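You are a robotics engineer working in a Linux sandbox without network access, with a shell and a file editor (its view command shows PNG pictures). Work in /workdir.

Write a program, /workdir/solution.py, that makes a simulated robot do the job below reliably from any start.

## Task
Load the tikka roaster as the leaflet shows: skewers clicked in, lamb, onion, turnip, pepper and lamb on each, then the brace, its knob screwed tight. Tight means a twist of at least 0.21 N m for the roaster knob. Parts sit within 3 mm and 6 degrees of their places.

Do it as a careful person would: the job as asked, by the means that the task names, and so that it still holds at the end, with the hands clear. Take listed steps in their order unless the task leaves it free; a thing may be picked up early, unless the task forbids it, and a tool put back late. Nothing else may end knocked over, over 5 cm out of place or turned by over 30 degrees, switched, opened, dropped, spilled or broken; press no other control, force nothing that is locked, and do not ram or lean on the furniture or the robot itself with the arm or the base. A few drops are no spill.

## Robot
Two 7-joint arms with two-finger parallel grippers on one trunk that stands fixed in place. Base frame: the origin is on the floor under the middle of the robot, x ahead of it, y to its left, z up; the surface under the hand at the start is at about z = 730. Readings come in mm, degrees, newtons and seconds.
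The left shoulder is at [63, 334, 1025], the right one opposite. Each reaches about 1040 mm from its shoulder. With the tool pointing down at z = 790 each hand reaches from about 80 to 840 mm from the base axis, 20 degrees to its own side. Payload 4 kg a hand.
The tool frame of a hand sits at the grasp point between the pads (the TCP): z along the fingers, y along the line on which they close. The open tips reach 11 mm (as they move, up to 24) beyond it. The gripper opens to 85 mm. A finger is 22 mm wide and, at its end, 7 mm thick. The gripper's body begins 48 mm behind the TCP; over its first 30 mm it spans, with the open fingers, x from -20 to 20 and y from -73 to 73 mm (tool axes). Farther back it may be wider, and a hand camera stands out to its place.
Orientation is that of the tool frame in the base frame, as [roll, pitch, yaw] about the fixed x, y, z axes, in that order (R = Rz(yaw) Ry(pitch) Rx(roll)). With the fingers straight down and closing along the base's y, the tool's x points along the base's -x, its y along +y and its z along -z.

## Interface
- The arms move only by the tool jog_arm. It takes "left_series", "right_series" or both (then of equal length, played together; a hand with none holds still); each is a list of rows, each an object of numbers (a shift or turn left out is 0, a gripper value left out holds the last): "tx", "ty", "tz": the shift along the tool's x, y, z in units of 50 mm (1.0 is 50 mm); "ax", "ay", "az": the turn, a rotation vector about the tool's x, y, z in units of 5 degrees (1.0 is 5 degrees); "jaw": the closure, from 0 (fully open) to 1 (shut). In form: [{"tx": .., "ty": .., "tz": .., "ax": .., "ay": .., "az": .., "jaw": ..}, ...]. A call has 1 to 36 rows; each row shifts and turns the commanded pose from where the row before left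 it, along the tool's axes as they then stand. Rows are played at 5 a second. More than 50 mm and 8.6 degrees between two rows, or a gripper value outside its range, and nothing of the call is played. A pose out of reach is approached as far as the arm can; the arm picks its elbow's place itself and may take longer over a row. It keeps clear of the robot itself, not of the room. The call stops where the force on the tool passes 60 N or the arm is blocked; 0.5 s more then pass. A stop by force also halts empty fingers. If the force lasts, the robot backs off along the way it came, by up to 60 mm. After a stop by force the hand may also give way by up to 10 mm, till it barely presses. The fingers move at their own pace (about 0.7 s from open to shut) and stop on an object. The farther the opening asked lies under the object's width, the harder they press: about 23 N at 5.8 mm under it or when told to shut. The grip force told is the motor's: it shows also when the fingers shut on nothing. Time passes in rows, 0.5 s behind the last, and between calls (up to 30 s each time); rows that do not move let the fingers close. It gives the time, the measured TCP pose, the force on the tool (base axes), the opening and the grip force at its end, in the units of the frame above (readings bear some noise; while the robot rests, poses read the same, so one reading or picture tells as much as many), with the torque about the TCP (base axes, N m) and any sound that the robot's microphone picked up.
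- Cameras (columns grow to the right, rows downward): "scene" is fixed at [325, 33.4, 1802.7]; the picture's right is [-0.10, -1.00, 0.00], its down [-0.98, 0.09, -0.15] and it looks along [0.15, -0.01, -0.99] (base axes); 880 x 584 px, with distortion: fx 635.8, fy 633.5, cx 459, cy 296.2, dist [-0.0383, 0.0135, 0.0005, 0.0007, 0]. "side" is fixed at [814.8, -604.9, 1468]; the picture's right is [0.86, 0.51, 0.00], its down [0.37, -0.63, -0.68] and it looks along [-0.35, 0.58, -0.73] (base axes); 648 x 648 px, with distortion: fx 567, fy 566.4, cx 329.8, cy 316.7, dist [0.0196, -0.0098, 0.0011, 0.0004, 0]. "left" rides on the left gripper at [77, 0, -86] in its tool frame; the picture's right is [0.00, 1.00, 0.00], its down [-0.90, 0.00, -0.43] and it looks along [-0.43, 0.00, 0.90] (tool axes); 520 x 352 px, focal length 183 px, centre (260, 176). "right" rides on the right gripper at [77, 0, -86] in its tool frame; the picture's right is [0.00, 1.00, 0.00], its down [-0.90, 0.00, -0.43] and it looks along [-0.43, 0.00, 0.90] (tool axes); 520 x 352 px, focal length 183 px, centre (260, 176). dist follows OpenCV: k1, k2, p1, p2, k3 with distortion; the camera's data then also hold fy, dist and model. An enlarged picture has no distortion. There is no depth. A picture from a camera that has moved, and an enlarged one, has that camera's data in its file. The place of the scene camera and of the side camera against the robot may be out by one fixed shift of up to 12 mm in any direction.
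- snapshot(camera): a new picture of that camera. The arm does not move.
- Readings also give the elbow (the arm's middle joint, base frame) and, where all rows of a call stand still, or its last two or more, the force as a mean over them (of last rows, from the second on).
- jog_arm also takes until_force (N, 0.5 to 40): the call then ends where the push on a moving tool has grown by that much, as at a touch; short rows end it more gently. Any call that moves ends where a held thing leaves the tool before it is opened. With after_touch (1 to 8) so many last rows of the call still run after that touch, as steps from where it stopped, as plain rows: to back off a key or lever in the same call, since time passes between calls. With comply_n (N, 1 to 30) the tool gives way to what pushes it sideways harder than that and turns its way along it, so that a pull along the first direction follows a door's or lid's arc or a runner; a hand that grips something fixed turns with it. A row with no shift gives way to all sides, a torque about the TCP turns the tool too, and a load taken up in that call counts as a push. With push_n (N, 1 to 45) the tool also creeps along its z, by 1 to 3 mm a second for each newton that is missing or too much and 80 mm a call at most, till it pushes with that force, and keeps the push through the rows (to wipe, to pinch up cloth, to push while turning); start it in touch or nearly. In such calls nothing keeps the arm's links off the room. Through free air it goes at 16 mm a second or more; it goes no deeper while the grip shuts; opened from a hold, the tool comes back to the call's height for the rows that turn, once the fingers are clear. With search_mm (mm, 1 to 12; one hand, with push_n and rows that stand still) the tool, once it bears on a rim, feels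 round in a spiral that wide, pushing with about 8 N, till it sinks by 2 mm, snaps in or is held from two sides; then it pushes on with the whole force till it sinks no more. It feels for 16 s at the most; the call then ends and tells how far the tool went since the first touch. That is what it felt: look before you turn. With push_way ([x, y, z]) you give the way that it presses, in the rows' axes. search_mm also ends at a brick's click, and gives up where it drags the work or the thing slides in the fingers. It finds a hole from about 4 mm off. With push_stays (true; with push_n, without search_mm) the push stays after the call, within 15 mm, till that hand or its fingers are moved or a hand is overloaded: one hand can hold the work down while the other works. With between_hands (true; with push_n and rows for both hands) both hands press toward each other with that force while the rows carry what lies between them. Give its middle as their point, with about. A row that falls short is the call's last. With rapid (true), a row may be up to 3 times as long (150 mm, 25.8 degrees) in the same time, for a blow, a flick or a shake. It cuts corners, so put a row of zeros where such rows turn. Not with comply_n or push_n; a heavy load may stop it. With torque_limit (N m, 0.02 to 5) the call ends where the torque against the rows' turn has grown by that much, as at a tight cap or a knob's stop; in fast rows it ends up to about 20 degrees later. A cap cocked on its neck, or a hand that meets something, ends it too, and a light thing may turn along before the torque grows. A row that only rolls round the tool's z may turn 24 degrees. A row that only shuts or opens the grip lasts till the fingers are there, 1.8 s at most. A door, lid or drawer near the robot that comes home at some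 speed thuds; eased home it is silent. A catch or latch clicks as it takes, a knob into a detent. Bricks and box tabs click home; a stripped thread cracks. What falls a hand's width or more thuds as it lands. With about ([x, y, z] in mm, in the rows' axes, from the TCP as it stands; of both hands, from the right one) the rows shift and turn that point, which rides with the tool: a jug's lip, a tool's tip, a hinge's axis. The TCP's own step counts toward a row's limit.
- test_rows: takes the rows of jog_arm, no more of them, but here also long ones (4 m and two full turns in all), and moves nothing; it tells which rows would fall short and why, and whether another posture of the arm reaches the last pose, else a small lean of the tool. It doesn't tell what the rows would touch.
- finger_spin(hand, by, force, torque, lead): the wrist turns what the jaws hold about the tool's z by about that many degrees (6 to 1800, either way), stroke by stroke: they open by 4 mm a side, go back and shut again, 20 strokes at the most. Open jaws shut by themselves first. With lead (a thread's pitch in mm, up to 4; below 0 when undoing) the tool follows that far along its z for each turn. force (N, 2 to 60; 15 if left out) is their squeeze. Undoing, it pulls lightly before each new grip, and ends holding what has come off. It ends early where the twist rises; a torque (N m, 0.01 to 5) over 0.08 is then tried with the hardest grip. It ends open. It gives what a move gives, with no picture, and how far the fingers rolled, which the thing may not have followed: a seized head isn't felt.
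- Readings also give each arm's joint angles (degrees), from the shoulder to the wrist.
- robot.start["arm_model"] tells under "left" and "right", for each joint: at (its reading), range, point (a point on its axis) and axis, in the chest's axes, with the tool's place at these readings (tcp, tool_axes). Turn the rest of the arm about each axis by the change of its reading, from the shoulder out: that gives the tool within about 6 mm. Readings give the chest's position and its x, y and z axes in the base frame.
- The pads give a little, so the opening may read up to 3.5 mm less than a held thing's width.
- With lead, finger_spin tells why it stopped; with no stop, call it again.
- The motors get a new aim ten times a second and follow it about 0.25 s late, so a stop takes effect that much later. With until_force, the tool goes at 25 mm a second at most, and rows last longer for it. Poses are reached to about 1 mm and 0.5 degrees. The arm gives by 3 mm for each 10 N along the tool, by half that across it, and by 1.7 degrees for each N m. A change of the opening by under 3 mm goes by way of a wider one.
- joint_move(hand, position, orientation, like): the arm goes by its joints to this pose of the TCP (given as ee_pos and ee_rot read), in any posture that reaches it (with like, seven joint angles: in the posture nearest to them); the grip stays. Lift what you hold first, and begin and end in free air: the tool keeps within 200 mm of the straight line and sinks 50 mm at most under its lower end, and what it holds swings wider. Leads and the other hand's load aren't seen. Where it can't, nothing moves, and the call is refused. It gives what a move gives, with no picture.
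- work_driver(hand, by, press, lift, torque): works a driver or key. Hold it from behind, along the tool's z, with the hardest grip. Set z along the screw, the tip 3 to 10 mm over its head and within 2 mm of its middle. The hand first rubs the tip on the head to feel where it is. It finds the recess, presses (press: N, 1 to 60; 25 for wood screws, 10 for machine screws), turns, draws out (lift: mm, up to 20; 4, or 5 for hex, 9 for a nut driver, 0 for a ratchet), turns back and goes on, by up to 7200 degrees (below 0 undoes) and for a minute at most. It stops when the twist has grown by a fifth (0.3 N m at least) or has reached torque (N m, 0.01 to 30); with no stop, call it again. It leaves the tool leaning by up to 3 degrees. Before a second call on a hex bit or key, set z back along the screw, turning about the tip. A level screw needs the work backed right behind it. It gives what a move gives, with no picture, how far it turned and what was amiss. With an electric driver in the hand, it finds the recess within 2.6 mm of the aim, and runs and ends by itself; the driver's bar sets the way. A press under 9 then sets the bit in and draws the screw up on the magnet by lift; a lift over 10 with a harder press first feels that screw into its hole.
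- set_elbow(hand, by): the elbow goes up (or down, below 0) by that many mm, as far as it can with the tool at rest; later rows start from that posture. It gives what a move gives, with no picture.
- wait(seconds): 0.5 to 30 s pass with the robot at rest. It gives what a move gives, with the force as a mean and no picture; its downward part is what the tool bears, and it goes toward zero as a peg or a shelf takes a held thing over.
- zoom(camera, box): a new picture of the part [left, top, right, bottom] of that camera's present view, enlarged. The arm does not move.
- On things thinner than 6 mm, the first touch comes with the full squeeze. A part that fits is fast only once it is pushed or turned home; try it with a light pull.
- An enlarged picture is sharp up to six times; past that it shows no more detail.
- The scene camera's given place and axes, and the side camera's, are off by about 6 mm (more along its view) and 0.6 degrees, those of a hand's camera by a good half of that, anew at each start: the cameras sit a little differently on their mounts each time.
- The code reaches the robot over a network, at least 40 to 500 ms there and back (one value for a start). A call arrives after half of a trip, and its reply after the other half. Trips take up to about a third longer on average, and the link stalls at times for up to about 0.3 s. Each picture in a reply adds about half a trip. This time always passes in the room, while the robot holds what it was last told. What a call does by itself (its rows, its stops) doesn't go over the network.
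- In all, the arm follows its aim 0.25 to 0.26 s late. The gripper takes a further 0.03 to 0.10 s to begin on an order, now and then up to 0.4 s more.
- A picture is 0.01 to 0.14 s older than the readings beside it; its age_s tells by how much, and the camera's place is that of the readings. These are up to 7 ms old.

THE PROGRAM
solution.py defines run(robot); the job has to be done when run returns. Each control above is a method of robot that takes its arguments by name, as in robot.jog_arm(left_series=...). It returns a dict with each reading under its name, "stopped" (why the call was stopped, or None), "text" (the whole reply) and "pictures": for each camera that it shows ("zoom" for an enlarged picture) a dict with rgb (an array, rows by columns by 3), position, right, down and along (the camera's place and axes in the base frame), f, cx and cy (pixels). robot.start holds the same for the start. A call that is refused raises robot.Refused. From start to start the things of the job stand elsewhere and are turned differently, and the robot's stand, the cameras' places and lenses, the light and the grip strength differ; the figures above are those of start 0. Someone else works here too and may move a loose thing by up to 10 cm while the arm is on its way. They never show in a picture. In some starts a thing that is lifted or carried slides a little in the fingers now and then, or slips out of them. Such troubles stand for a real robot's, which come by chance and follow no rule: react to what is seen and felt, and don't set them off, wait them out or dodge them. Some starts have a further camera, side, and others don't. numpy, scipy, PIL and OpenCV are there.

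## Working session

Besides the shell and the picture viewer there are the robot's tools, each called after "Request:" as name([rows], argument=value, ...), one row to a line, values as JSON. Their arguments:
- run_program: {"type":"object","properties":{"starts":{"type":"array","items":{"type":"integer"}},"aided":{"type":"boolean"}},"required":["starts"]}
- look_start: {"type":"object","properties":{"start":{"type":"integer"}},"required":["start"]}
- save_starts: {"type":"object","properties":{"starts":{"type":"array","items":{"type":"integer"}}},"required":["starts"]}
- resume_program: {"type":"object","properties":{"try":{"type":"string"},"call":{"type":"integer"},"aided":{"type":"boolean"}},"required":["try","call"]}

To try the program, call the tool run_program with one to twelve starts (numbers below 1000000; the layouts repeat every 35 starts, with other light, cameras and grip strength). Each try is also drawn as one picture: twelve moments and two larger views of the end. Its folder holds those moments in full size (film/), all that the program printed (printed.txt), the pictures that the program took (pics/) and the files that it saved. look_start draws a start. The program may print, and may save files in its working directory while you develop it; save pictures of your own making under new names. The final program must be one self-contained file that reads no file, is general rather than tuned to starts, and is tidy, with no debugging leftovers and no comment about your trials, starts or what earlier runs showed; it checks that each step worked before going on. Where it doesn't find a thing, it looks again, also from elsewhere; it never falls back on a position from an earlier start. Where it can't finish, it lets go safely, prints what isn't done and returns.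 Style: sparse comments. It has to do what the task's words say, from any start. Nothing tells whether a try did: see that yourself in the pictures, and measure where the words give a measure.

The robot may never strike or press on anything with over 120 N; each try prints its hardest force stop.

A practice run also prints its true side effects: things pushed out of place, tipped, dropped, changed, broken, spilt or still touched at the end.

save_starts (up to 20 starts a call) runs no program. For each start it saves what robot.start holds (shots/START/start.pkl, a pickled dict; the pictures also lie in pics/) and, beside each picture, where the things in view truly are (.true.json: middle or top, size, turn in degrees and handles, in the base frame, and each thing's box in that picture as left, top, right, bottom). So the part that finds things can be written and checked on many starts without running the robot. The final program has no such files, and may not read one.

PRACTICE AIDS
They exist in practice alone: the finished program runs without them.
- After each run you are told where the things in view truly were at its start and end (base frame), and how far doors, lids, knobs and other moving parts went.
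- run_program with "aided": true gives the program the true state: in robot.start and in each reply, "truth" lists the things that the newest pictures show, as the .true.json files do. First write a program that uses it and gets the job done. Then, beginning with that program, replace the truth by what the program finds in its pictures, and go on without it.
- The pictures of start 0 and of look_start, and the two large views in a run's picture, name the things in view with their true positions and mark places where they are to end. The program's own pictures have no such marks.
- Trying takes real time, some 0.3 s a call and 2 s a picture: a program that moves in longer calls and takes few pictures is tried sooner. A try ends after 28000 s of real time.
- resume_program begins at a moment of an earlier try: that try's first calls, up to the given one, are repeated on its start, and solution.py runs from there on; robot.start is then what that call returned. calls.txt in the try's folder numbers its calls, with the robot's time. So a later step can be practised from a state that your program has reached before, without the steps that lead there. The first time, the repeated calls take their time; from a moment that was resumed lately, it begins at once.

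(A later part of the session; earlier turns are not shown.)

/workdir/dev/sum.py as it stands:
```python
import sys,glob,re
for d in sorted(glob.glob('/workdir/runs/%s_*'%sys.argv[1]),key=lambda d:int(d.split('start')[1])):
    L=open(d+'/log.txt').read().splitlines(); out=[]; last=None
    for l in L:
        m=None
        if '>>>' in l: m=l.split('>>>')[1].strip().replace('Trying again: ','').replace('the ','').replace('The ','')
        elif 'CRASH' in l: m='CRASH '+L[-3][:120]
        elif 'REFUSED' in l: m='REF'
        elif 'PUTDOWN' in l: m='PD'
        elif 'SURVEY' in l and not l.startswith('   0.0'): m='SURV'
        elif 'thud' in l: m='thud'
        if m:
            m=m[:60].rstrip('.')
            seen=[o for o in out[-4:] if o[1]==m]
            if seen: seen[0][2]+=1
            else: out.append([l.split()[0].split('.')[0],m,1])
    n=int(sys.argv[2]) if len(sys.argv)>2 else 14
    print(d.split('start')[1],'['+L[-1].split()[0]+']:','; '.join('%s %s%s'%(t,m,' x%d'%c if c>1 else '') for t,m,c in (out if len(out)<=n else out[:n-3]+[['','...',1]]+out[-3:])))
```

Request:
run_program(starts=[3,7,8,10,16,18,21,24,25,26,29,1], aided=true)

```text
start 3: the program ran to its end; ended at 1231 s after 683 calls; force stops 0; side effects: none; picture: runs/018_start3/film.png
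truly, at the start (base frame, mm): roaster base middle [557.0, 74.0, 815.0], turned -93.0 degrees; pierced lamb piece middle [580.0, 357.0, 752.0], turned -140.0 degrees; pierced lamb piece middle [675.0, 434.0, 743.0], turned 80.0 degrees; pierced lamb piece middle [340.0, 348.0, 743.0], turned 127.0 degrees; pierced onion piece middle [654.0, -103.0, 747.0], turned -26.0 degrees; pierced onion piece middle [643.0, -172.0, 747.0], turned 153.0 degrees; pierced onion piece middle [536.0, -267.0, 744.0], turned 177.0 degrees; pierced turnip piece middle [364.0, -202.0, 740.0], turned -57.0 degrees; pierced turnip piece middle [343.0, -87.0, 740.0], turned 81.0 degrees; pierced turnip piece middle [700.0, 129.0, 740.0], turned -78.0 degrees; pierced pepper piece middle [349.0, 80.0, 737.0], turned 176.0 degrees; pierced pepper piece middle [505.0, -154.0, 746.0], turned -88.0 degrees; pierced pepper piece middle [413.0, -14.0, 737.0], turned -10.0 degrees; pierced lamb piece middle [407.0, 243.0, 743.0], turned 64.0 degrees; pierced lamb piece middle [646.0, 310.0, 743.0], turned -169.0 degrees; pierced lamb piece middle [402.0, 182.0, 743.0], turned 170.0 degrees
truly, at the end (base frame, mm): roaster base middle [557.0, 74.0, 815.0], turned -93.0 degrees; pierced lamb piece middle [583.0, 25.0, 777.0], turned -136.0 degrees; pierced lamb piece middle [501.0, 77.0, 777.0], turned 27.0 degrees; pierced lamb piece middle [587.0, 121.0, 855.0], turned 30.0 degrees; pierced onion piece middle [588.0, 121.0, 798.0], turned 27.0 degrees; pierced onion piece middle [583.0, 24.0, 798.0], turned -137.0 degrees; pierced onion piece middle [500.0, 76.0, 798.0], turned -78.0 degrees; pierced turnip piece middle [589.0, 120.0, 816.0], turned -91.0 degrees; pierced turnip piece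 middle [582.0, 23.0, 816.0], turned 11.0 degrees; pierced turnip piece middle [500.0, 76.0, 816.0], turned -74.0 degrees; pierced pepper piece middle [587.0, 120.0, 834.0], turned -123.0 degrees; pierced pepper piece middle [582.0, 23.0, 834.0], turned -78.0 degrees; pierced pepper piece middle [502.0, 77.0, 834.0], turned 42.0 degrees; pierced lamb piece middle [502.0, 75.0, 855.0], turned 33.0 degrees; pierced lamb piece middle [583.0, 24.0, 855.0], turned 146.0 degrees; pierced lamb piece middle [587.0, 121.0, 777.0], turned 139.0 degrees

start 7: the program ran to its end; ended at 1385 s after 687 calls; force stops 0; side effects: none; picture: runs/018_start7/film.png
truly, at the start (base frame, mm): roaster base middle [570.0, 80.0, 815.0], turned -90.0 degrees; pierced lamb piece middle [737.0, 125.0, 743.0], turned -163.0 degrees; pierced lamb piece middle [572.0, 218.0, 752.0], turned -1.0 degrees; pierced lamb piece middle [654.0, 439.0, 743.0], turned -156.0 degrees; pierced onion piece middle [428.0, -246.0, 738.0], turned -84.0 degrees; pierced onion piece middle [537.0, -295.0, 738.0], turned 12.0 degrees; pierced onion piece middle [573.0, -213.0, 747.0], turned -28.0 degrees; pierced turnip piece middle [341.0, 72.0, 740.0], turned 7.0 degrees; pierced turnip piece middle [683.0, -293.0, 740.0], turned -85.0 degrees; pierced turnip piece middle [557.0, -91.0, 749.0], turned 166.0 degrees; pierced pepper piece middle [431.0, -56.0, 737.0], turned 111.0 degrees; pierced pepper piece middle [769.0, -285.0, 737.0], turned 15.0 degrees; pierced pepper piece middle [708.0, 64.0, 737.0], turned 13.0 degrees; pierced lamb piece middle [385.0, 259.0, 743.0], turned -53.0 degrees; pierced lamb piece middle [595.0, 281.0, 752.0], turned 77.0 degrees; pierced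 lamb piece middle [309.0, 272.0, 743.0], turned -164.0 degrees
truly, at the end (base frame, mm): roaster base middle [492.0, 75.0, 815.0], turned -90.0 degrees; pierced lamb piece middle [435.0, 74.0, 855.0], turned -154.0 degrees; pierced lamb piece middle [520.0, 27.0, 777.0], turned 136.0 degrees; pierced lamb piece middle [435.0, 74.0, 777.0], turned 149.0 degrees; pierced onion piece middle [520.0, 122.0, 798.0], turned -91.0 degrees; pierced onion piece middle [519.0, 26.0, 798.0], turned 136.0 degrees; pierced onion piece middle [435.0, 76.0, 798.0], turned 31.0 degrees; pierced turnip piece middle [520.0, 27.0, 816.0], turned 48.0 degrees; pierced turnip piece middle [519.0, 124.0, 816.0], turned 33.0 degrees; pierced turnip piece middle [435.0, 74.0, 816.0], turned -163.0 degrees; pierced pepper piece middle [520.0, 25.0, 834.0], turned 101.0 degrees; pierced pepper piece middle [519.0, 124.0, 834.0], turned 75.0 degrees; pierced pepper piece middle [436.0, 74.0, 834.0], turned 17.0 degrees; pierced lamb piece middle [519.0, 25.0, 855.0], turned -90.0 degrees; pierced lamb piece middle [520.0, 123.0, 777.0], turned -16.0 degrees; pierced lamb piece middle [520.0, 124.0, 855.0], turned 138.0 degrees

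start 8: the program ran to its end; ended at 1136 s after 624 calls; force stops 0; side effects: none; picture: runs/018_start8/film.png
truly, at the start (base frame, mm): roaster base middle [570.0, 88.0, 815.0], turned -89.0 degrees; pierced lamb piece middle [653.0, 244.0, 743.0], turned 61.0 degrees; pierced lamb piece middle [494.0, 430.0, 752.0], turned -58.0 degrees; pierced lamb piece middle [496.0, 307.0, 752.0], turned 154.0 degrees; pierced onion piece middle [845.0, -267.0, 738.0], turned -19.0 degrees; pierced onion piece middle [626.0, -222.0, 747.0], turned -106.0 degrees; pierced onion piece middle [508.0, -106.0, 747.0], turned 174.0 degrees; pierced turnip piece middle [748.0, -273.0, 740.0], turned 85.0 degrees; pierced turnip piece middle [707.0, 44.0, 740.0], turned 20.0 degrees; pierced turnip piece middle [528.0, -263.0, 749.0], turned -86.0 degrees; pierced pepper piece middle [410.0, -67.0, 737.0], turned 99.0 degrees; pierced pepper piece middle [429.0, 9.0, 737.0], turned -50.0 degrees; pierced pepper piece middle [416.0, -145.0, 737.0], turned 170.0 degrees; pierced lamb piece middle [409.0, 175.0, 743.0], turned -117.0 degrees; pierced lamb piece middle [707.0, 433.0, 743.0], turned 165.0 degrees; pierced lamb piece middle [333.0, 185.0, 743.0], turned 160.0 degrees
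truly, at the end (base frame, mm): roaster base middle [570.0, 88.0, 815.0], turned -89.0 degrees; pierced lamb piece middle [598.0, 39.0, 855.0], turned 30.0 degrees; pierced lamb piece middle [597.0, 137.0, 777.0], turned -133.0 degrees; pierced lamb piece middle [598.0, 40.0, 777.0], turned 136.0 degrees; pierced onion piece middle [599.0, 41.0, 798.0], turned 16.0 degrees; pierced onion piece middle [514.0, 86.0, 798.0], turned -104.0 degrees; pierced onion piece middle [596.0, 137.0, 798.0], turned 166.0 degrees; pierced turnip piece middle [598.0, 39.0, 816.0], turned 151.0 degrees; pierced turnip piece middle [514.0, 88.0, 816.0], turned 63.0 degrees; pierced turnip piece middle [596.0, 137.0, 816.0], turned -104.0 degrees; pierced pepper piece middle [596.0, 138.0, 834.0], turned 76.0 degrees; pierced pepper piece middle [513.0, 86.0, 834.0], turned -104.0 degrees; pierced pepper piece middle [598.0, 41.0, 834.0], turned 164.0 degrees; pierced lamb piece middle [514.0, 88.0, 855.0], turned -74.0 degrees; pierced lamb piece middle [513.0, 88.0, 777.0], turned 120.0 degrees; pierced lamb piece middle [597.0, 137.0, 855.0], turned -102.0 degrees

start 10: the program ran to its end; ended at 414 s after 223 calls; force stops 0; side effects: none; picture: runs/018_start10/film.png
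truly, at the start (base frame, mm): roaster base middle [579.0, 131.0, 815.0], turned -89.0 degrees; pierced lamb piece middle [895.0, 315.0, 743.0], turned 138.0 degrees; pierced lamb piece middle [397.0, 318.0, 743.0], turned 87.0 degrees; pierced lamb piece middle [487.0, 325.0, 752.0], turned 163.0 degrees; pierced onion piece middle [367.0, -39.0, 738.0], turned -38.0 degrees; pierced onion piece middle [859.0, -217.0, 738.0], turned -121.0 degrees; pierced onion piece middle [492.0, -69.0, 747.0], turned -144.0 degrees; pierced turnip piece middle [632.0, -154.0, 749.0], turned -141.0 degrees; pierced turnip piece middle [740.0, -219.0, 740.0], turned 115.0 degrees; pierced turnip piece middle [713.0, 129.0, 740.0], turned -75.0 degrees; pierced pepper piece middle [302.0, -69.0, 737.0], turned -176.0 degrees; pierced pepper piece middle [387.0, 115.0, 737.0], turned -44.0 degrees; pierced pepper piece middle [731.0, 67.0, 737.0], turned 10.0 degrees; pierced lamb piece middle [644.0, 316.0, 743.0], turned 142.0 degrees; pierced lamb piece middle [677.0, 485.0, 743.0], turned -78.0 degrees; pierced lamb piece middle [636.0, 416.0, 743.0], turned -42.0 degrees
truly, at the end (base frame, mm): roaster base middle [579.0, 131.0, 815.0], turned -89.0 degrees; pierced lamb piece middle [895.0, 315.0, 743.0], turned 138.0 degrees; pierced lamb piece middle [397.0, 318.0, 743.0], turned 87.0 degrees; pierced lamb piece middle [487.0, 325.0, 752.0], turned 163.0 degrees; pierced onion piece middle [367.0, -39.0, 738.0], turned -38.0 degrees; pierced onion piece middle [859.0, -217.0, 738.0], turned -121.0 degrees; pierced onion piece middle [492.0, -69.0, 747.0], turned -144.0 degrees; pierced turnip piece middle [632.0, -154.0, 749.0], turned -141.0 degrees; pierced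 turnip piece middle [740.0, -219.0, 740.0], turned 115.0 degrees; pierced turnip piece middle [713.0, 129.0, 740.0], turned -75.0 degrees; pierced pepper piece middle [302.0, -69.0, 737.0], turned -176.0 degrees; pierced pepper piece middle [387.0, 115.0, 737.0], turned -44.0 degrees; pierced pepper piece middle [731.0, 67.0, 737.0], turned 10.0 degrees; pierced lamb piece middle [644.0, 316.0, 743.0], turned 142.0 degrees; pierced lamb piece middle [677.0, 485.0, 743.0], turned -78.0 degrees; pierced lamb piece middle [636.0, 416.0, 743.0], turned -42.0 degrees

start 16: the program ran to its end; ended at 380 s after 219 calls; force stops 0; side effects: none; picture: runs/018_start16/film.png
truly, at the start (base frame, mm): roaster base middle [587.0, 73.0, 815.0], turned -95.0 degrees; pierced lamb piece middle [639.0, 226.0, 743.0], turned 0.0 degrees; pierced lamb piece middle [348.0, 276.0, 743.0], turned 1.0 degrees; pierced lamb piece middle [336.0, 97.0, 743.0], turned 1.0 degrees; pierced onion piece middle [352.0, -286.0, 738.0], turned -105.0 degrees; pierced onion piece middle [525.0, -163.0, 747.0], turned 79.0 degrees; pierced onion piece middle [395.0, 151.0, 738.0], turned 153.0 degrees; pierced turnip piece middle [500.0, -297.0, 740.0], turned -57.0 degrees; pierced turnip piece middle [731.0, 61.0, 740.0], turned -68.0 degrees; pierced turnip piece middle [566.0, -234.0, 749.0], turned 178.0 degrees; pierced pepper piece middle [297.0, -70.0, 737.0], turned -176.0 degrees; pierced pepper piece middle [397.0, 36.0, 737.0], turned -166.0 degrees; pierced pepper piece middle [497.0, -87.0, 746.0], turned -11.0 degrees; pierced lamb piece middle [615.0, 327.0, 752.0], turned -79.0 degrees; pierced lamb piece middle [479.0, 293.0, 752.0], turned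 -137.0 degrees; pierced lamb piece middle [553.0, 450.0, 743.0], turned -53.0 degrees
truly, at the end (base frame, mm): roaster base middle [587.0, 73.0, 815.0], turned -96.0 degrees; pierced lamb piece middle [639.0, 226.0, 743.0], turned 0.0 degrees; pierced lamb piece middle [348.0, 276.0, 743.0], turned 1.0 degrees; pierced lamb piece middle [336.0, 97.0, 743.0], turned 1.0 degrees; pierced onion piece middle [352.0, -286.0, 738.0], turned -105.0 degrees; pierced onion piece middle [525.0, -163.0, 747.0], turned 79.0 degrees; pierced onion piece middle [395.0, 151.0, 738.0], turned 153.0 degrees; pierced turnip piece middle [500.0, -297.0, 740.0], turned -57.0 degrees; pierced turnip piece middle [731.0, 61.0, 740.0], turned -68.0 degrees; pierced turnip piece middle [566.0, -234.0, 749.0], turned 178.0 degrees; pierced pepper piece middle [297.0, -70.0, 737.0], turned -176.0 degrees; pierced pepper piece middle [397.0, 36.0, 737.0], turned -166.0 degrees; pierced pepper piece middle [497.0, -87.0, 746.0], turned -11.0 degrees; pierced lamb piece middle [615.0, 327.0, 752.0], turned -79.0 degrees; pierced lamb piece middle [479.0, 293.0, 752.0], turned -137.0 degrees; pierced lamb piece middle [553.0, 450.0, 743.0], turned -53.0 degrees

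start 18: the program ran to its end; ended at 1431 s after 775 calls; force stops 0; side effects: none; picture: runs/018_start18/film.png
truly, at the start (base frame, mm): roaster base middle [584.0, 81.0, 815.0], turned 90.0 degrees; pierced lamb piece middle [735.0, 188.0, 743.0], turned -139.0 degrees; pierced lamb piece middle [382.0, 341.0, 743.0], turned 133.0 degrees; pierced lamb piece middle [707.0, 403.0, 743.0], turned 66.0 degrees; pierced onion piece middle [513.0, -244.0, 747.0], turned -145.0 degrees; pierced onion piece middle [338.0, 13.0, 738.0], turned 127.0 degrees; pierced onion piece middle [737.0, -49.0, 738.0], turned 164.0 degrees; pierced turnip piece middle [639.0, -128.0, 749.0], turned -144.0 degrees; pierced turnip piece middle [584.0, -247.0, 749.0], turned -104.0 degrees; pierced turnip piece middle [371.0, 79.0, 740.0], turned 149.0 degrees; pierced pepper piece middle [421.0, -10.0, 737.0], turned 24.0 degrees; pierced pepper piece middle [368.0, -145.0, 737.0], turned -92.0 degrees; pierced pepper piece middle [741.0, 85.0, 737.0], turned -118.0 degrees; pierced lamb piece middle [550.0, 363.0, 752.0], turned -9.0 degrees; pierced lamb piece middle [395.0, 196.0, 743.0], turned -164.0 degrees; pierced lamb piece middle [636.0, 325.0, 752.0], turned -68.0 degrees
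truly, at the end (base frame, mm): roaster base middle [585.0, 81.0, 815.0], turned 89.0 degrees; pierced lamb piece middle [640.0, 80.0, 777.0], turned 165.0 degrees; pierced lamb piece middle [558.0, 130.0, 777.0], turned 9.0 degrees; pierced lamb piece middle [556.0, 34.0, 777.0], turned 29.0 degrees; pierced onion piece middle [557.0, 34.0, 798.0], turned -76.0 degrees; pierced onion piece middle [641.0, 80.0, 798.0], turned 137.0 degrees; pierced onion piece middle [556.0, 130.0, 798.0], turned -165.0 degrees; pierced turnip piece middle [557.0, 131.0, 816.0], turned -76.0 degrees; pierced turnip piece middle [556.0, 34.0, 816.0], turned -90.0 degrees; pierced turnip piece middle [641.0, 80.0, 816.0], turned 96.0 degrees; pierced pepper piece middle [555.0, 34.0, 834.0], turned 83.0 degrees; pierced pepper piece middle [556.0, 131.0, 834.0], turned -31.0 degrees; pierced pepper piece middle [640.0, 80.0, 834.0], turned -109.0 degrees; pierced lamb piece middle [641.0, 81.0, 855.0], turned -45.0 degrees; pierced lamb piece middle [557.0, 33.0, 855.0], turned 150.0 degrees; pierced lamb piece middle [558.0, 130.0, 855.0], turned -105.0 degrees

start 21: the program ran to its end; ended at 1198 s after 670 calls; force stops 0; side effects: none; picture: runs/018_start21/film.png
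truly, at the start (base frame, mm): roaster base middle [561.0, 73.0, 815.0], turned -91.0 degrees; pierced lamb piece middle [612.0, 242.0, 752.0], turned -167.0 degrees; pierced lamb piece middle [715.0, 410.0, 743.0], turned -39.0 degrees; pierced lamb piece middle [814.0, 359.0, 743.0], turned -59.0 degrees; pierced onion piece middle [711.0, 2.0, 738.0], turned 144.0 degrees; pierced onion piece middle [610.0, -189.0, 747.0], turned -12.0 degrees; pierced onion piece middle [543.0, -303.0, 738.0], turned 10.0 degrees; pierced turnip piece middle [620.0, -92.0, 749.0], turned -132.0 degrees; pierced turnip piece middle [339.0, -64.0, 740.0], turned -67.0 degrees; pierced turnip piece middle [385.0, 50.0, 740.0], turned -136.0 degrees; pierced pepper piece middle [402.0, -67.0, 737.0], turned -77.0 degrees; pierced pepper piece middle [403.0, 125.0, 737.0], turned 17.0 degrees; pierced pepper piece middle [497.0, -87.0, 746.0], turned -11.0 degrees; pierced lamb piece middle [426.0, -8.0, 743.0], turned 82.0 degrees; pierced lamb piece middle [362.0, 239.0, 743.0], turned 135.0 degrees; pierced lamb piece middle [485.0, 436.0, 743.0], turned 4.0 degrees
truly, at the end (base frame, mm): roaster base middle [598.0, 87.0, 815.0], turned -90.0 degrees; pierced lamb piece middle [542.0, 86.0, 855.0], turned 165.0 degrees; pierced lamb piece middle [542.0, 86.0, 777.0], turned -77.0 degrees; pierced lamb piece middle [625.0, 37.0, 777.0], turned -47.0 degrees; pierced onion piece middle [625.0, 39.0, 798.0], turned 125.0 degrees; pierced onion piece middle [541.0, 87.0, 798.0], turned 15.0 degrees; pierced onion piece middle [626.0, 134.0, 798.0], turned 15.0 degrees; pierced turnip piece middle [541.0, 87.0, 816.0], turned -75.0 degrees; pierced turnip piece middle [625.0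, 135.0, 816.0], turned -18.0 degrees; pierced turnip piece middle [625.0, 37.0, 816.0], turned -87.0 degrees; pierced pepper piece middle [626.0, 38.0, 834.0], turned -31.0 degrees; pierced pepper piece middle [541.0, 87.0, 834.0], turned 120.0 degrees; pierced pepper piece middle [627.0, 135.0, 834.0], turned 30.0 degrees; pierced lamb piece middle [626.0, 135.0, 855.0], turned 121.0 degrees; pierced lamb piece middle [625.0, 38.0, 855.0], turned -180.0 degrees; pierced lamb piece middle [627.0, 135.0, 777.0], turned -134.0 degrees

start 24: the program ran to its end; ended at 1092 s after 653 calls; force stops 0; side effects: none; picture: runs/018_start24/film.png
truly, at the start (base frame, mm): roaster base middle [571.0, 72.0, 815.0], turned -85.0 degrees; pierced lamb piece middle [502.0, 236.0, 752.0], turned -24.0 degrees; pierced lamb piece middle [611.0, 355.0, 752.0], turned 36.0 degrees; pierced lamb piece middle [371.0, 124.0, 743.0], turned 57.0 degrees; pierced onion piece middle [535.0, -235.0, 747.0], turned 98.0 degrees; pierced onion piece middle [594.0, -162.0, 747.0], turned -178.0 degrees; pierced onion piece middle [627.0, -72.0, 747.0], turned 180.0 degrees; pierced turnip piece middle [654.0, -276.0, 740.0], turned -89.0 degrees; pierced turnip piece middle [386.0, -69.0, 740.0], turned 103.0 degrees; pierced turnip piece middle [740.0, 85.0, 740.0], turned -10.0 degrees; pierced pepper piece middle [561.0, -298.0, 737.0], turned -56.0 degrees; pierced pepper piece middle [399.0, -250.0, 737.0], turned 148.0 degrees; pierced pepper piece middle [375.0, 29.0, 737.0], turned -39.0 degrees; pierced lamb piece middle [598.0, 442.0, 743.0], turned 105.0 degrees; pierced lamb piece middle [301.0, 324.0, 743.0], turned -55.0 degrees; pierced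 lamb piece middle [383.0, 314.0, 743.0], turned 86.0 degrees
truly, at the end (base frame, mm): roaster base middle [571.0, 72.0, 815.0], turned -85.0 degrees; pierced lamb piece middle [603.0, 26.0, 777.0], turned -39.0 degrees; pierced lamb piece middle [595.0, 123.0, 777.0], turned -70.0 degrees; pierced lamb piece middle [371.0, 124.0, 743.0], turned 57.0 degrees; pierced onion piece middle [596.0, 124.0, 798.0], turned 110.0 degrees; pierced onion piece middle [517.0, 67.0, 798.0], turned -160.0 degrees; pierced onion piece middle [603.0, 27.0, 798.0], turned -174.0 degrees; pierced turnip piece middle [603.0, 27.0, 816.0], turned -68.0 degrees; pierced turnip piece middle [595.0, 124.0, 816.0], turned 84.0 degrees; pierced turnip piece middle [740.0, 85.0, 740.0], turned -10.0 degrees; pierced pepper piece middle [561.0, -298.0, 737.0], turned -56.0 degrees; pierced pepper piece middle [399.0, -250.0, 737.0], turned 148.0 degrees; pierced pepper piece middle [375.0, 29.0, 737.0], turned -39.0 degrees; pierced lamb piece middle [514.0, 68.0, 777.0], turned 20.0 degrees; pierced lamb piece middle [301.0, 324.0, 743.0], turned -55.0 degrees; pierced lamb piece middle [383.0, 314.0, 743.0], turned 86.0 degrees

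start 25: the program ran to its end; ended at 1491 s after 722 calls; force stops 0; side effects: none; picture: runs/018_start25/film.png
truly, at the start (base frame, mm): roaster base middle [569.0, 79.0, 815.0], turned -87.0 degrees; pierced lamb piece middle [537.0, 392.0, 752.0], turned -26.0 degrees; pierced lamb piece middle [431.0, 287.0, 752.0], turned -31.0 degrees; pierced lamb piece middle [368.0, 27.0, 743.0], turned 30.0 degrees; pierced onion piece middle [776.0, -271.0, 738.0], turned 66.0 degrees; pierced onion piece middle [497.0, -166.0, 747.0], turned -170.0 degrees; pierced onion piece middle [317.0, -168.0, 738.0], turned -114.0 degrees; pierced turnip piece middle [494.0, -308.0, 740.0], turned -9.0 degrees; pierced turnip piece middle [734.0, 20.0, 740.0], turned -9.0 degrees; pierced turnip piece middle [545.0, -112.0, 749.0], turned -54.0 degrees; pierced pepper piece middle [415.0, 100.0, 737.0], turned -166.0 degrees; pierced pepper piece middle [410.0, -40.0, 737.0], turned 108.0 degrees; pierced pepper piece middle [297.0, -88.0, 737.0], turned -120.0 degrees; pierced lamb piece middle [626.0, 235.0, 743.0], turned -77.0 degrees; pierced lamb piece middle [700.0, 421.0, 743.0], turned -101.0 degrees; pierced lamb piece middle [881.0, 290.0, 743.0], turned -92.0 degrees
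truly, at the end (base frame, mm): roaster base middle [569.0, 79.0, 815.0], turned -87.0 degrees; pierced lamb piece middle [595.0, 129.0, 777.0], turned 130.0 degrees; pierced lamb piece middle [594.0, 130.0, 855.0], turned -13.0 degrees; pierced lamb piece middle [513.0, 76.0, 855.0], turned 109.0 degrees; pierced onion piece middle [512.0, 76.0, 798.0], turned 92.0 degrees; pierced onion piece middle [594.0, 129.0, 798.0], turned -55.0 degrees; pierced onion piece middle [600.0, 32.0, 798.0], turned -162.0 degrees; pierced turnip piece middle [599.0, 32.0, 816.0], turned 4.0 degrees; pierced turnip piece middle [513.0, 77.0, 816.0], turned -17.0 degrees; pierced turnip piece middle [595.0, 128.0, 816.0], turned -101.0 degrees; pierced pepper piece middle [595.0, 128.0, 834.0], turned -144.0 degrees; pierced pepper piece middle [514.0, 77.0, 834.0], turned 105.0 degrees; pierced pepper piece middle [600.0, 33.0, 834.0], turned -162.0 degrees; pierced lamb piece middle [599.0, 32.0, 855.0], turned -84.0 degrees; pierced lamb piece middle [600.0, 33.0, 777.0], turned -131.0 degrees; pierced lamb piece middle [514.0, 77.0, 777.0], turned -70.0 degrees

start 26: the program ran to its end; ended at 1279 s after 763 calls; force stops 0; side effects: none; picture: runs/018_start26/film.png
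truly, at the start (base frame, mm): roaster base middle [545.0, 83.0, 815.0], turned 84.0 degrees; pierced lamb piece middle [732.0, 444.0, 743.0], turned -56.0 degrees; pierced lamb piece middle [309.0, 172.0, 743.0], turned -73.0 degrees; pierced lamb piece middle [510.0, 243.0, 752.0], turned 168.0 degrees; pierced onion piece middle [378.0, -5.0, 738.0], turned -3.0 degrees; pierced onion piece middle [711.0, 109.0, 738.0], turned 87.0 degrees; pierced onion piece middle [389.0, -85.0, 738.0], turned -44.0 degrees; pierced turnip piece middle [880.0, -254.0, 740.0], turned -108.0 degrees; pierced turnip piece middle [385.0, 60.0, 740.0], turned 24.0 degrees; pierced turnip piece middle [705.0, -10.0, 740.0], turned 15.0 degrees; pierced pepper piece middle [497.0, -223.0, 746.0], turned 176.0 degrees; pierced pepper piece middle [555.0, -297.0, 737.0], turned 69.0 degrees; pierced pepper piece middle [407.0, -163.0, 737.0], turned -76.0 degrees; pierced lamb piece middle [573.0, 443.0, 743.0], turned -177.0 degrees; pierced lamb piece middle [577.0, 300.0, 752.0], turned 83.0 degrees; pierced lamb piece middle [331.0, 305.0, 743.0], turned -46.0 degrees
truly, at the end (base frame, mm): roaster base middle [545.0, 83.0, 815.0], turned 84.0 degrees; pierced lamb piece middle [521.0, 135.0, 777.0], turned -112.0 degrees; pierced lamb piece middle [599.0, 76.0, 777.0], turned -79.0 degrees; pierced lamb piece middle [521.0, 133.0, 855.0], turned 162.0 degrees; pierced onion piece middle [599.0, 78.0, 798.0], turned 9.0 degrees; pierced onion piece middle [522.0, 135.0, 798.0], turned 113.0 degrees; pierced onion piece middle [513.0, 38.0, 798.0], turned -80.0 degrees; pierced turnip piece middle [601.0, 78.0, 816.0], turned -55.0 degrees; pierced turnip piece middle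 [522.0, 134.0, 816.0], turned 7.0 degrees; pierced turnip piece middle [512.0, 38.0, 816.0], turned 27.0 degrees; pierced pepper piece middle [511.0, 37.0, 834.0], turned -85.0 degrees; pierced pepper piece middle [601.0, 77.0, 834.0], turned 112.0 degrees; pierced pepper piece middle [522.0, 134.0, 834.0], turned 7.0 degrees; pierced lamb piece middle [512.0, 37.0, 777.0], turned 109.0 degrees; pierced lamb piece middle [600.0, 78.0, 855.0], turned -25.0 degrees; pierced lamb piece middle [511.0, 37.0, 855.0], turned -157.0 degrees

start 29: the program ran to its end; ended at 1206 s after 657 calls; force stops 0; side effects: none; picture: runs/018_start29/film.png
truly, at the start (base frame, mm): roaster base middle [566.0, 75.0, 815.0], turned -89.0 degrees; pierced lamb piece middle [565.0, 357.0, 752.0], turned 11.0 degrees; pierced lamb piece middle [508.0, 293.0, 752.0], turned -166.0 degrees; pierced lamb piece middle [848.0, 331.0, 743.0], turned 155.0 degrees; pierced onion piece middle [387.0, -280.0, 738.0], turned 91.0 degrees; pierced onion piece middle [346.0, -59.0, 738.0], turned -141.0 degrees; pierced onion piece middle [709.0, 42.0, 738.0], turned -84.0 degrees; pierced turnip piece middle [516.0, -58.0, 749.0], turned -106.0 degrees; pierced turnip piece middle [422.0, -22.0, 740.0], turned 0.0 degrees; pierced turnip piece middle [412.0, -74.0, 740.0], turned 1.0 degrees; pierced pepper piece middle [755.0, -270.0, 737.0], turned 102.0 degrees; pierced pepper piece middle [558.0, -293.0, 737.0], turned -47.0 degrees; pierced pepper piece middle [359.0, 62.0, 737.0], turned -96.0 degrees; pierced lamb piece middle [416.0, 339.0, 743.0], turned 23.0 degrees; pierced lamb piece middle [722.0, 429.0, 743.0], turned 34.0 degrees; pierced lamb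 piece middle [363.0, 186.0, 743.0], turned 158.0 degrees
truly, at the end (base frame, mm): roaster base middle [566.0, 75.0, 815.0], turned -89.0 degrees; pierced lamb piece middle [593.0, 124.0, 855.0], turned -70.0 degrees; pierced lamb piece middle [511.0, 76.0, 777.0], turned 107.0 degrees; pierced lamb piece middle [594.0, 27.0, 855.0], turned 108.0 degrees; pierced onion piece middle [596.0, 27.0, 798.0], turned 90.0 degrees; pierced onion piece middle [511.0, 75.0, 798.0], turned 166.0 degrees; pierced onion piece middle [593.0, 124.0, 798.0], turned -57.0 degrees; pierced turnip piece middle [511.0, 74.0, 816.0], turned -119.0 degrees; pierced turnip piece middle [594.0, 123.0, 816.0], turned -15.0 degrees; pierced turnip piece middle [595.0, 28.0, 816.0], turned -14.0 degrees; pierced pepper piece middle [594.0, 124.0, 834.0], turned 134.0 degrees; pierced pepper piece middle [594.0, 27.0, 834.0], turned -3.0 degrees; pierced pepper piece middle [510.0, 74.0, 834.0], turned -120.0 degrees; pierced lamb piece middle [594.0, 124.0, 777.0], turned -42.0 degrees; pierced lamb piece middle [594.0, 26.0, 777.0], turned 46.0 degrees; pierced lamb piece middle [511.0, 74.0, 855.0], turned -79.0 degrees

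start 1: the program ran to its end; ended at 1439 s after 656 calls; force stops 0; side effects: none; picture: runs/018_start1/film.png
truly, at the start (base frame, mm): roaster base middle [561.0, 71.0, 815.0], turned -93.0 degrees; pierced lamb piece middle [400.0, 283.0, 743.0], turned 8.0 degrees; pierced lamb piece middle [408.0, 375.0, 743.0], turned -141.0 degrees; pierced lamb piece middle [658.0, 430.0, 747.0], turned 108.0 degrees; pierced onion piece middle [523.0, -250.0, 747.0], turned -101.0 degrees; pierced onion piece middle [852.0, -256.0, 738.0], turned 148.0 degrees; pierced onion piece middle [500.0, -151.0, 747.0], turned 151.0 degrees; pierced turnip piece middle [619.0, -292.0, 740.0], turned 93.0 degrees; pierced turnip piece middle [707.0, 188.0, 740.0], turned -72.0 degrees; pierced turnip piece middle [365.0, 90.0, 740.0], turned -115.0 degrees; pierced pepper piece middle [412.0, -27.0, 737.0], turned 35.0 degrees; pierced pepper piece middle [412.0, -220.0, 737.0], turned -104.0 degrees; pierced pepper piece middle [497.0, -87.0, 746.0], turned -11.0 degrees; pierced lamb piece middle [375.0, 155.0, 743.0], turned -143.0 degrees; pierced lamb piece middle [601.0, 276.0, 752.0], turned -122.0 degrees; pierced lamb piece middle [541.0, 316.0, 752.0], turned 27.0 degrees
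truly, at the end (base frame, mm): roaster base middle [561.0, 71.0, 815.0], turned -93.0 degrees; pierced lamb piece middle [590.0, 118.0, 777.0], turned -52.0 degrees; pierced lamb piece middle [506.0, 74.0, 777.0], turned 117.0 degrees; pierced lamb piece middle [585.0, 20.0, 777.0], turned 25.0 degrees; pierced onion piece middle [505.0, 76.0, 798.0], turned -108.0 degrees; pierced onion piece middle [585.0, 21.0, 798.0], turned -167.0 degrees; pierced onion piece middle [592.0, 119.0, 798.0], turned 86.0 degrees; pierced turnip piece middle [586.0, 20.0, 816.0], turned 105.0 degrees; pierced turnip piece middle [592.0, 119.0, 816.0], turned -92.0 degrees; pierced turnip piece middle [506.0, 74.0, 816.0], turned -77.0 degrees; pierced pepper piece middle [585.0, 21.0, 834.0], turned 101.0 degrees; pierced pepper piece middle [592.0, 118.0, 834.0], turned -81.0 degrees; pierced pepper piece middle [505.0, 74.0, 834.0], turned 11.0 degrees; pierced lamb piece middle [591.0, 119.0, 855.0], turned -90.0 degrees; pierced lamb piece middle [504.0, 75.0, 855.0], turned -79.0 degrees; pierced lamb piece middle [586.0, 21.0, 855.0], turned 11.0 degrees
```

```bash
cd /workdir; python dev/sum.py 018
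```

```text
1 [1438.8]: 1172 PD; 1438 roaster is loaded and its knob is tight
3 [1231.4]: 935 brace didn't go in; looking again; 979 PD; 1231 roaster is loaded and its knob is tight
7 [1384.8]: 1134 brace didn't go in; looking again; 1384 roaster is loaded and its knob is tight
8 [1135.6]: 1135 roaster is loaded and its knob is tight
10 [413.7]: 238 right hand didn't get where it was sent; 238 SURV x4; 393 Stopped: no skewer was found; 413 Not done: skewer, lamb, lamb, lamb, onion, onion, onion, tur
16 [379.5]: 208 thud; 208 skewer left fingers; 210 SURV x4; 358 Stopped: no skewer was found; 379 Not done: skewer, lamb, lamb, lamb, onion, onion, onion, tur
18 [1430.7]: 466 thud; 1197 knob isn't where it was seen x11; 1216 SURV x3; 1422 Stopped: next knob couldn't be fitted; 1430 Not done: knob
21 [1198.1]: 952 PD; 1198 roaster is loaded and its knob is tight
24 [1092.4]: 565 turnip isn't where it was seen x13; 690 SURV x7; 1082 Stopped: next turnip couldn't be fitted; 1092 Not done: turnip, pepper, pepper, pepper, lamb, lamb, lamb, 
25 [1490.7]: 451 lamb didn't go in; looking again x4; 507 thud; 1221 PD; 1490 roaster is loaded and its knob is tight
26 [1278.9]: 1103 knob isn't where it was seen x11; 1116 SURV x3; 1272 Stopped: next knob couldn't be fitted; 1278 Not done: knob
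29 [1206.0]: 352 thud; 947 PD; 1206 roaster is loaded and its knob is tight
```

```bash
cd /workdir; sed -n '/^ *19[0-9]\./,/^ *26[0-9]\./p' runs/018_start10/log.txt | cut -c1-220 | head -40; echo; awk '$1>185 && $1<240' runs/018_start16/log.txt | cut -c1-220
```

```text
 191.9  101    jog_arm heard: snap | stopped in row 20 (right hand): touch [605.8  79.5 883.2] F [-1.1 -1.1 -0.2]
 191.9  101   enter skewer True r [606.1  79.5 882.7] h60 t20 want 0 got 0.5 side [0.2 0. ] [-0.3  0. ] F [-1.1 -1.1 -0.2] sq 23
 196.7  105   roaster q 0.74 [580.3 131.6] d [0.9 0.7] 0.2 pic 35
 196.7  105   confirm skewer True [0.74, 0.89] pic 35
 196.7  105 CHOOSE skewer [729.4 -32.1 761.7] doubt 0.00 lean 0 left 18
 196.7  105   picking skewer cost 0.98 r [727.6 -35.6 880.6] h63 t30 open 20 held [-56.   0. 105.] skew 0  1.0s
 201.2  107   swing r [ 615.6  -79.2 1083.9] h63 t30 dq 31 off 1 dt 4.5
 203.2  111   locate skewer True [727.9 -34.1 761.7] d [-1.5 -2.   0. ] lean 2 [0.78, 0.87]  pic 38
 203.2  111   picking skewer cost 0.94 r [720.9 -38.  880.5] h61 t31 open 20 held [-56.  -0. 105.] skew 0  1.2s
 207.8  114   locate skewer True [727.9 -33.9 761.7] d [ 0.1  0.2 -0. ] lean 2 [0.67, 0.86]  pic 39
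 207.8  114   picking skewer cost 0.88 r [720.8 -38.1 880.4] h61 t32 open 20 held [-56.   0. 105.] skew 0  0.4s
 215.5  118   at grip off [-0.  -0.5 -0.3]
 217.0  119   grasp skewer w 4.7 F 23.2 force [ 0.2  0.3 -0.7]
 221.9  122   follow skewer  d [0. 0. 0.] turn [0. 0. 0.] [0.23]  pic 40
 221.9  123   roaster q 0.82 [579.  131.8] d [-1.3  0.2] 0.0 pic 41
 226.0  125   roaster q 0.58 [579.1 130.8] d [ 0.1 -1. ] 0.0 pic 42
 234.6  128    jog_arm heard: snap | None [604.1 175.5 880.9] F [-1.8  0.7 10.6]
 234.6  128   enter skewer True r [604.4 175.7 881.2] h61 t30 want 0 got -0.3 side [ 0.3 -0.2] [-0.3 -0.2] F [-1.8  0.7 10.6] sq 24
 238.8  130 >>> Trying again: the right hand didn't get where it was sent.
 238.8  130 SURVEY
 243.4  132   swing r [ 420. -210. 1010.] h0 t0 dq 58 off 4 dt 4.6
 254.1  142   swing r [ 350. -380. 1010.] h0 t0 dq 74 off 7 dt 5.9
 257.5  144   swing l [ 420.  190. 1010.] h0 t0 dq 36 off 3 dt 3.4
 262.0  149   swing l [ 620.  190. 1010.] h0 t25 dq 30 off 1 dt 4.5

 186.7  108   locate skewer True [ 719.7 -187.4  761.7] d [1.  0.3 0. ] lean 2 [0.89, 0.93]  pic 38
 186.7  108   picking skewer cost 0.66 r [ 712.8 -189.3  881.1] h46 t22 open 20 held [-38.3  -0.  113.2] skew 0  0.5s
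 190.9  111   locate skewer True [ 719.6 -187.4  761.8] d [-0.1  0.1  0.1] lean 3 [0.79, 0.93]  pic 39
 190.9  111   picking skewer cost 0.65 r [ 712.  -188.2  881.1] h46 t22 open 20 held [-38.3  -0.  113.2] skew 0  0.3s
 198.2  115   at grip off [1.2 0.4 0.8]
 199.7  116   grasp skewer w 4.7 F 31.3 force [ 0.  -0.9  0.8]
 205.4  119   swing r [ 537.     3.4 1085.3] h54 t20 dq 26 off 1 dt 3.0
 205.4  120   follow skewer  d [0. 0. 0.] turn [0. 0. 0.] [0.65]  pic 40
 205.4  121   roaster q 0.82 [587.2  73.4] d [-0.2 -0. ] 0.2 pic 41
 208.1  122    jog_arm heard: thud | stopped in row 7 (right hand): the held thing left the tool [ 617.9  118.7 1047.1] F [ 0.8  0.8 -3.1]
 208.1  122 >>> Trying again: the skewer left the fingers.
 210.5  126 SURVEY
 216.6  128   swing r [ 420. -210. 1010.] h0 t0 dq 63 off 5 dt 6.1
 222.2  134   swing r [ 620. -210. 1010.] h0 t25 dq 25 off 2 dt 4.0
 227.9  139   swing r [ 350. -380. 1010.] h0 t0 dq 74 off 7 dt 5.7
 231.3  141   swing l [ 420.  190. 1010.] h0 t0 dq 36 off 3 dt 3.4
 235.3  146   swing l [ 620.  190. 1010.] h0 t25 dq 30 off 2 dt 4.0
 235.3  149 stock lam[482 296]0.2 lam[552 450]0.1 lam[348 276]0.1 lam[336  96]0.3 lam[614 330]0.3 lam[638 226]0.2 oni[ 352 -286]0.1 oni[394 150]0.4 oni[ 526 -166]0.2 tur[ 500 -298]0.1 tur[732  60]0.2 tur[ 566 -236]0.2 tu
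 235.3  149 SURVEY
```

```bash
cd /workdir; awk '$1>1175 && $1<1270' runs/018_start18/log.txt | cut -c1-200 | grep -v swing; echo;  awk '$1>1085 && $1<1120' runs/018_start26/log.txt | cut -c1-200| grep -v swing; echo; awk '$1>545 && $1<640' runs/018_start24/log.txt | cut -c1-200| grep -v swing
```

```text
1183.3  609    jog_arm | stopped in row 23 (left hand): touch [568.5 108.3 905.8] F [1.1 0.9 0.1]
1183.3  609   enter brace True l [568.4 109.5 904.9] h-61 t2 want 0 got 0.9 side [-0.5  0. ] [ 0.1 -1.2] F [1.1 0.9 0.1] sq 41
1190.4  614   roaster q 0.55 [584.9  81.2] d [ 0.2 -0.1] 0.8 pic 171
1190.4  614   confirm brace True [0.55, 0.89] pic 171
1190.4  614 CHOOSE knob [824. 282. 740.] doubt 0.13 lean 0 left 1
1190.4  614   picking knob cost 5.43 l [816.5 286.3 758.6] h-30 t25 open 49 held [ 0.   0.  20.5] skew 0 RELAY 0.9s
1197.8  620   locate knob False [813.9 278.9 740.1] d [-10.1  -3.1   0.1] lean 0 [0.66]  pic 174
1197.8  622 >>> Trying again: the knob isn't where it was seen.
1197.8  622 CHOOSE knob [822. 278. 740.] doubt 0.43 lean 0 left 1
1197.8  622   picking knob cost 5.22 l [814.5 282.3 758.6] h-30 t25 open 49 held [ 0.   0.  20.5] skew 0 RELAY 3.6s
1207.8  627   locate knob False [814.3 279.3 739.6] d [-7.7  1.3 -0.4] lean 0 [0.71]  pic 179
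1207.8  629 >>> Trying again: the knob isn't where it was seen.
1207.8  629 CHOOSE knob [820. 282. 740.] doubt 0.73 lean 0 left 1
1207.8  629   picking knob cost 5.15 l [812.5 286.3 758.6] h-30 t25 open 49 held [ 0.   0.  20.5] skew 0 RELAY 2.4s
1216.7  634   locate knob False [814.2 279.3 739.1] d [-5.8 -2.7 -0.9] lean 0 [0.7]  pic 184
1216.7  636 >>> Trying again: the knob isn't where it was seen.
1216.7  636 SURVEY
1257.2  662 stock kno[818 278]0.0
1257.2  662 CHOOSE knob [818. 278. 740.] doubt 0.04 lean 0 left 1
1257.2  662   picking knob cost 5.50 l [810.5 282.3 758.6] h-30 t25 open 49 held [-0.  -0.  20.5] skew 0 RELAY 0.7s

1092.2  605    jog_arm | stopped in row 23 (left hand): touch [531.9 110.5 906.4] F [-0.6  0.8  0.3]
1092.2  605   enter brace True l [531.9 110.8 905.8] h-66 t0 want 0 got 0.6 side [0.7 0.3] [-0.  -0.3] F [-0.6  0.8  0.3] sq 30
1098.0  610   roaster q 0.50 [545.   82.6] d [-0.  0.] -0.6 pic 171
1098.0  610   confirm brace True [0.5, 0.89] pic 171
1098.0  610 CHOOSE knob [850. 324. 740.] doubt 0.00 lean 0 left 1
1098.0  610   picking knob cost 5.27 l [841.6 326.2 758.6] h-15 t25 open 49 held [-0.   0.  20.5] skew 0 RELAY 0.6s
1103.7  615   locate knob False [842.7 322.8 740. ] d [-7.3 -1.2  0. ] lean 0 [0.71]  pic 174
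1103.7  617 >>> Trying again: the knob isn't where it was seen.
1103.7  617 CHOOSE knob [848. 320. 740.] doubt 0.30 lean 0 left 1
1103.7  617   picking knob cost 5.02 l [839.6 322.2 758.6] h-15 t25 open 49 held [-0.   0.  20.5] skew 0 RELAY 0.7s
1109.7  622   locate knob False [843.  322.5 739.6] d [-5.   2.5 -0.4] lean 0 [0.75]  pic 179
1109.7  624 >>> Trying again: the knob isn't where it was seen.
1109.7  624 CHOOSE knob [848. 320. 740.] doubt 0.60 lean 0 left 1
1109.7  624   picking knob cost 5.02 l [839.6 322.2 758.6] h-15 t25 open 49 held [-0.   0.  20.5] skew 0 RELAY 1.5s
1116.7  629   locate knob False [843.3 322.8 739.7] d [-4.7  2.8 -0.3] lean 0 [0.75]  pic 184
1116.7  631 >>> Trying again: the knob isn't where it was seen.
1116.7  631 SURVEY

 550.9  312   enter onion True r [603.5  23.1 815.8] h95 t22 want 48 got 48.1 side [-0.1  0.2] [ 0.1 -1. ] F [-0.8  0.6 -1.1] sq 14
 557.1  317   roaster q 0.83 [571.4  72.4] d [-0.1  0.4] -0.0 pic 91
 557.1  317   confirm onion True [0.83] pic 91
 557.1  317 CHOOSE turnip [ 636. -386.  744.] doubt 0.66 lean 53 left 11
 557.1  317   picking turnip cost 2.61 r [ 636.4 -378.3  763.7] h-3 t-0 open 46 held [ 0.   0.  21.1] skew 0  2.7s
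 565.2  323   locate turnip False [ 653.8 -394.   781.1] d [17.8 -8.  37.1] lean 78 ['m7.33 l78'] err [  -0.2 -118.    41.1] tilt 0 pic 94
 565.2  325 >>> Trying again: the turnip isn't where it was seen.
 565.2  325 CHOOSE turnip [ 768. -390.  744.] doubt 0.78 lean 48 left 11
 565.2  325   picking turnip cost 9.48 r [ 766.8 -370.7  762. ] h-37 t56 open 45 held [-6.  -0.  25.7] skew 30  1.3s
 577.2  331   locate turnip True [ 777.9 -365.2  873.5] d [  9.9  24.8 129.5] lean 64 ['m0.84 l64'] err [123.9 -89.2 133.5] tilt 0 pic 99
 577.2  331   picking turnip cost 4.51 r [ 775.2 -367.2  882.9] h-172 t-56 open 53 held [ 6. -0.  8.] skew 30  4.2s
 577.2  331   route [0.1, 0.2] end 0.0 [ 25.  71.  34.  25.  28.  90. -67.] [-16.  37.   0.  91. -87.  31. -78.] 2.2s
 592.0  337   locate turnip False [ 777.9 -365.2  873.5] d [0. 0. 0.] lean 64 [] err [123.9 -89.2 133.5] tilt 0 pic 100
 593.6  340 >>> Trying again: the turnip isn't where it was seen.
 593.6  340 CHOOSE turnip [ 652.  -276.   740.5] doubt 0.24 lean 0 left 11
 593.6  340   picking turnip cost 1.33 r [ 650.2 -276.   757.1] h-0 t22 open 46 held [-4.5  0.  16.1] skew 0  1.9s
 604.9  347   locate turnip True [ 653.2 -275.3  740.5] d [1.2 0.7 0. ] lean 0 ['m0.38 l4'] err [-0.8  0.7  0.5] tilt 0 pic 105
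 604.9  347   picking turnip cost 1.48 r [ 653.3 -278.   757. ] h91 t30 open 46 held [-6.   0.  15.6] skew 0  2.6s
 614.9  351   locate turnip True [ 653.3 -275.5  740.5] d [ 0.1 -0.1  0. ] lean 0 ['m0.33 l5'] err [-0.7  0.5  0.5] tilt 0 pic 106
 614.9  351   picking turnip cost 0.83 r [ 653.4 -278.1  757. ] h91 t30 open 46 held [-6.  -0.  15.6] skew 0  0.8s
 623.0  355   at grip off [-0.6 -0.6  0.3]
 624.6  356   grasp turnip w 30.7 F 14.0 force [0.4 0.3 0.2]
 629.7  359   follow turnip  d [0. 0. 0.] turn [0. 0. 0.] [0.92] err [-0.3  0.6  0.3] tilt 1 pic 107
 629.7  360   roaster q 0.78 [571.   72.5] d [-0.4  0.1] 0.1 pic 108
 632.0  362   roaster q 0.81 [571.   72.4] d [ 0.  -0.1] 0.0 pic 109
 638.2  364   enter turnip True r [604.   23.4 831.9] h110 t30 want 40 got 39.5 side [0.1 0.4] [ 0.1 -0.9] F [-1.2 -1.1 -0.6] sq 14
```

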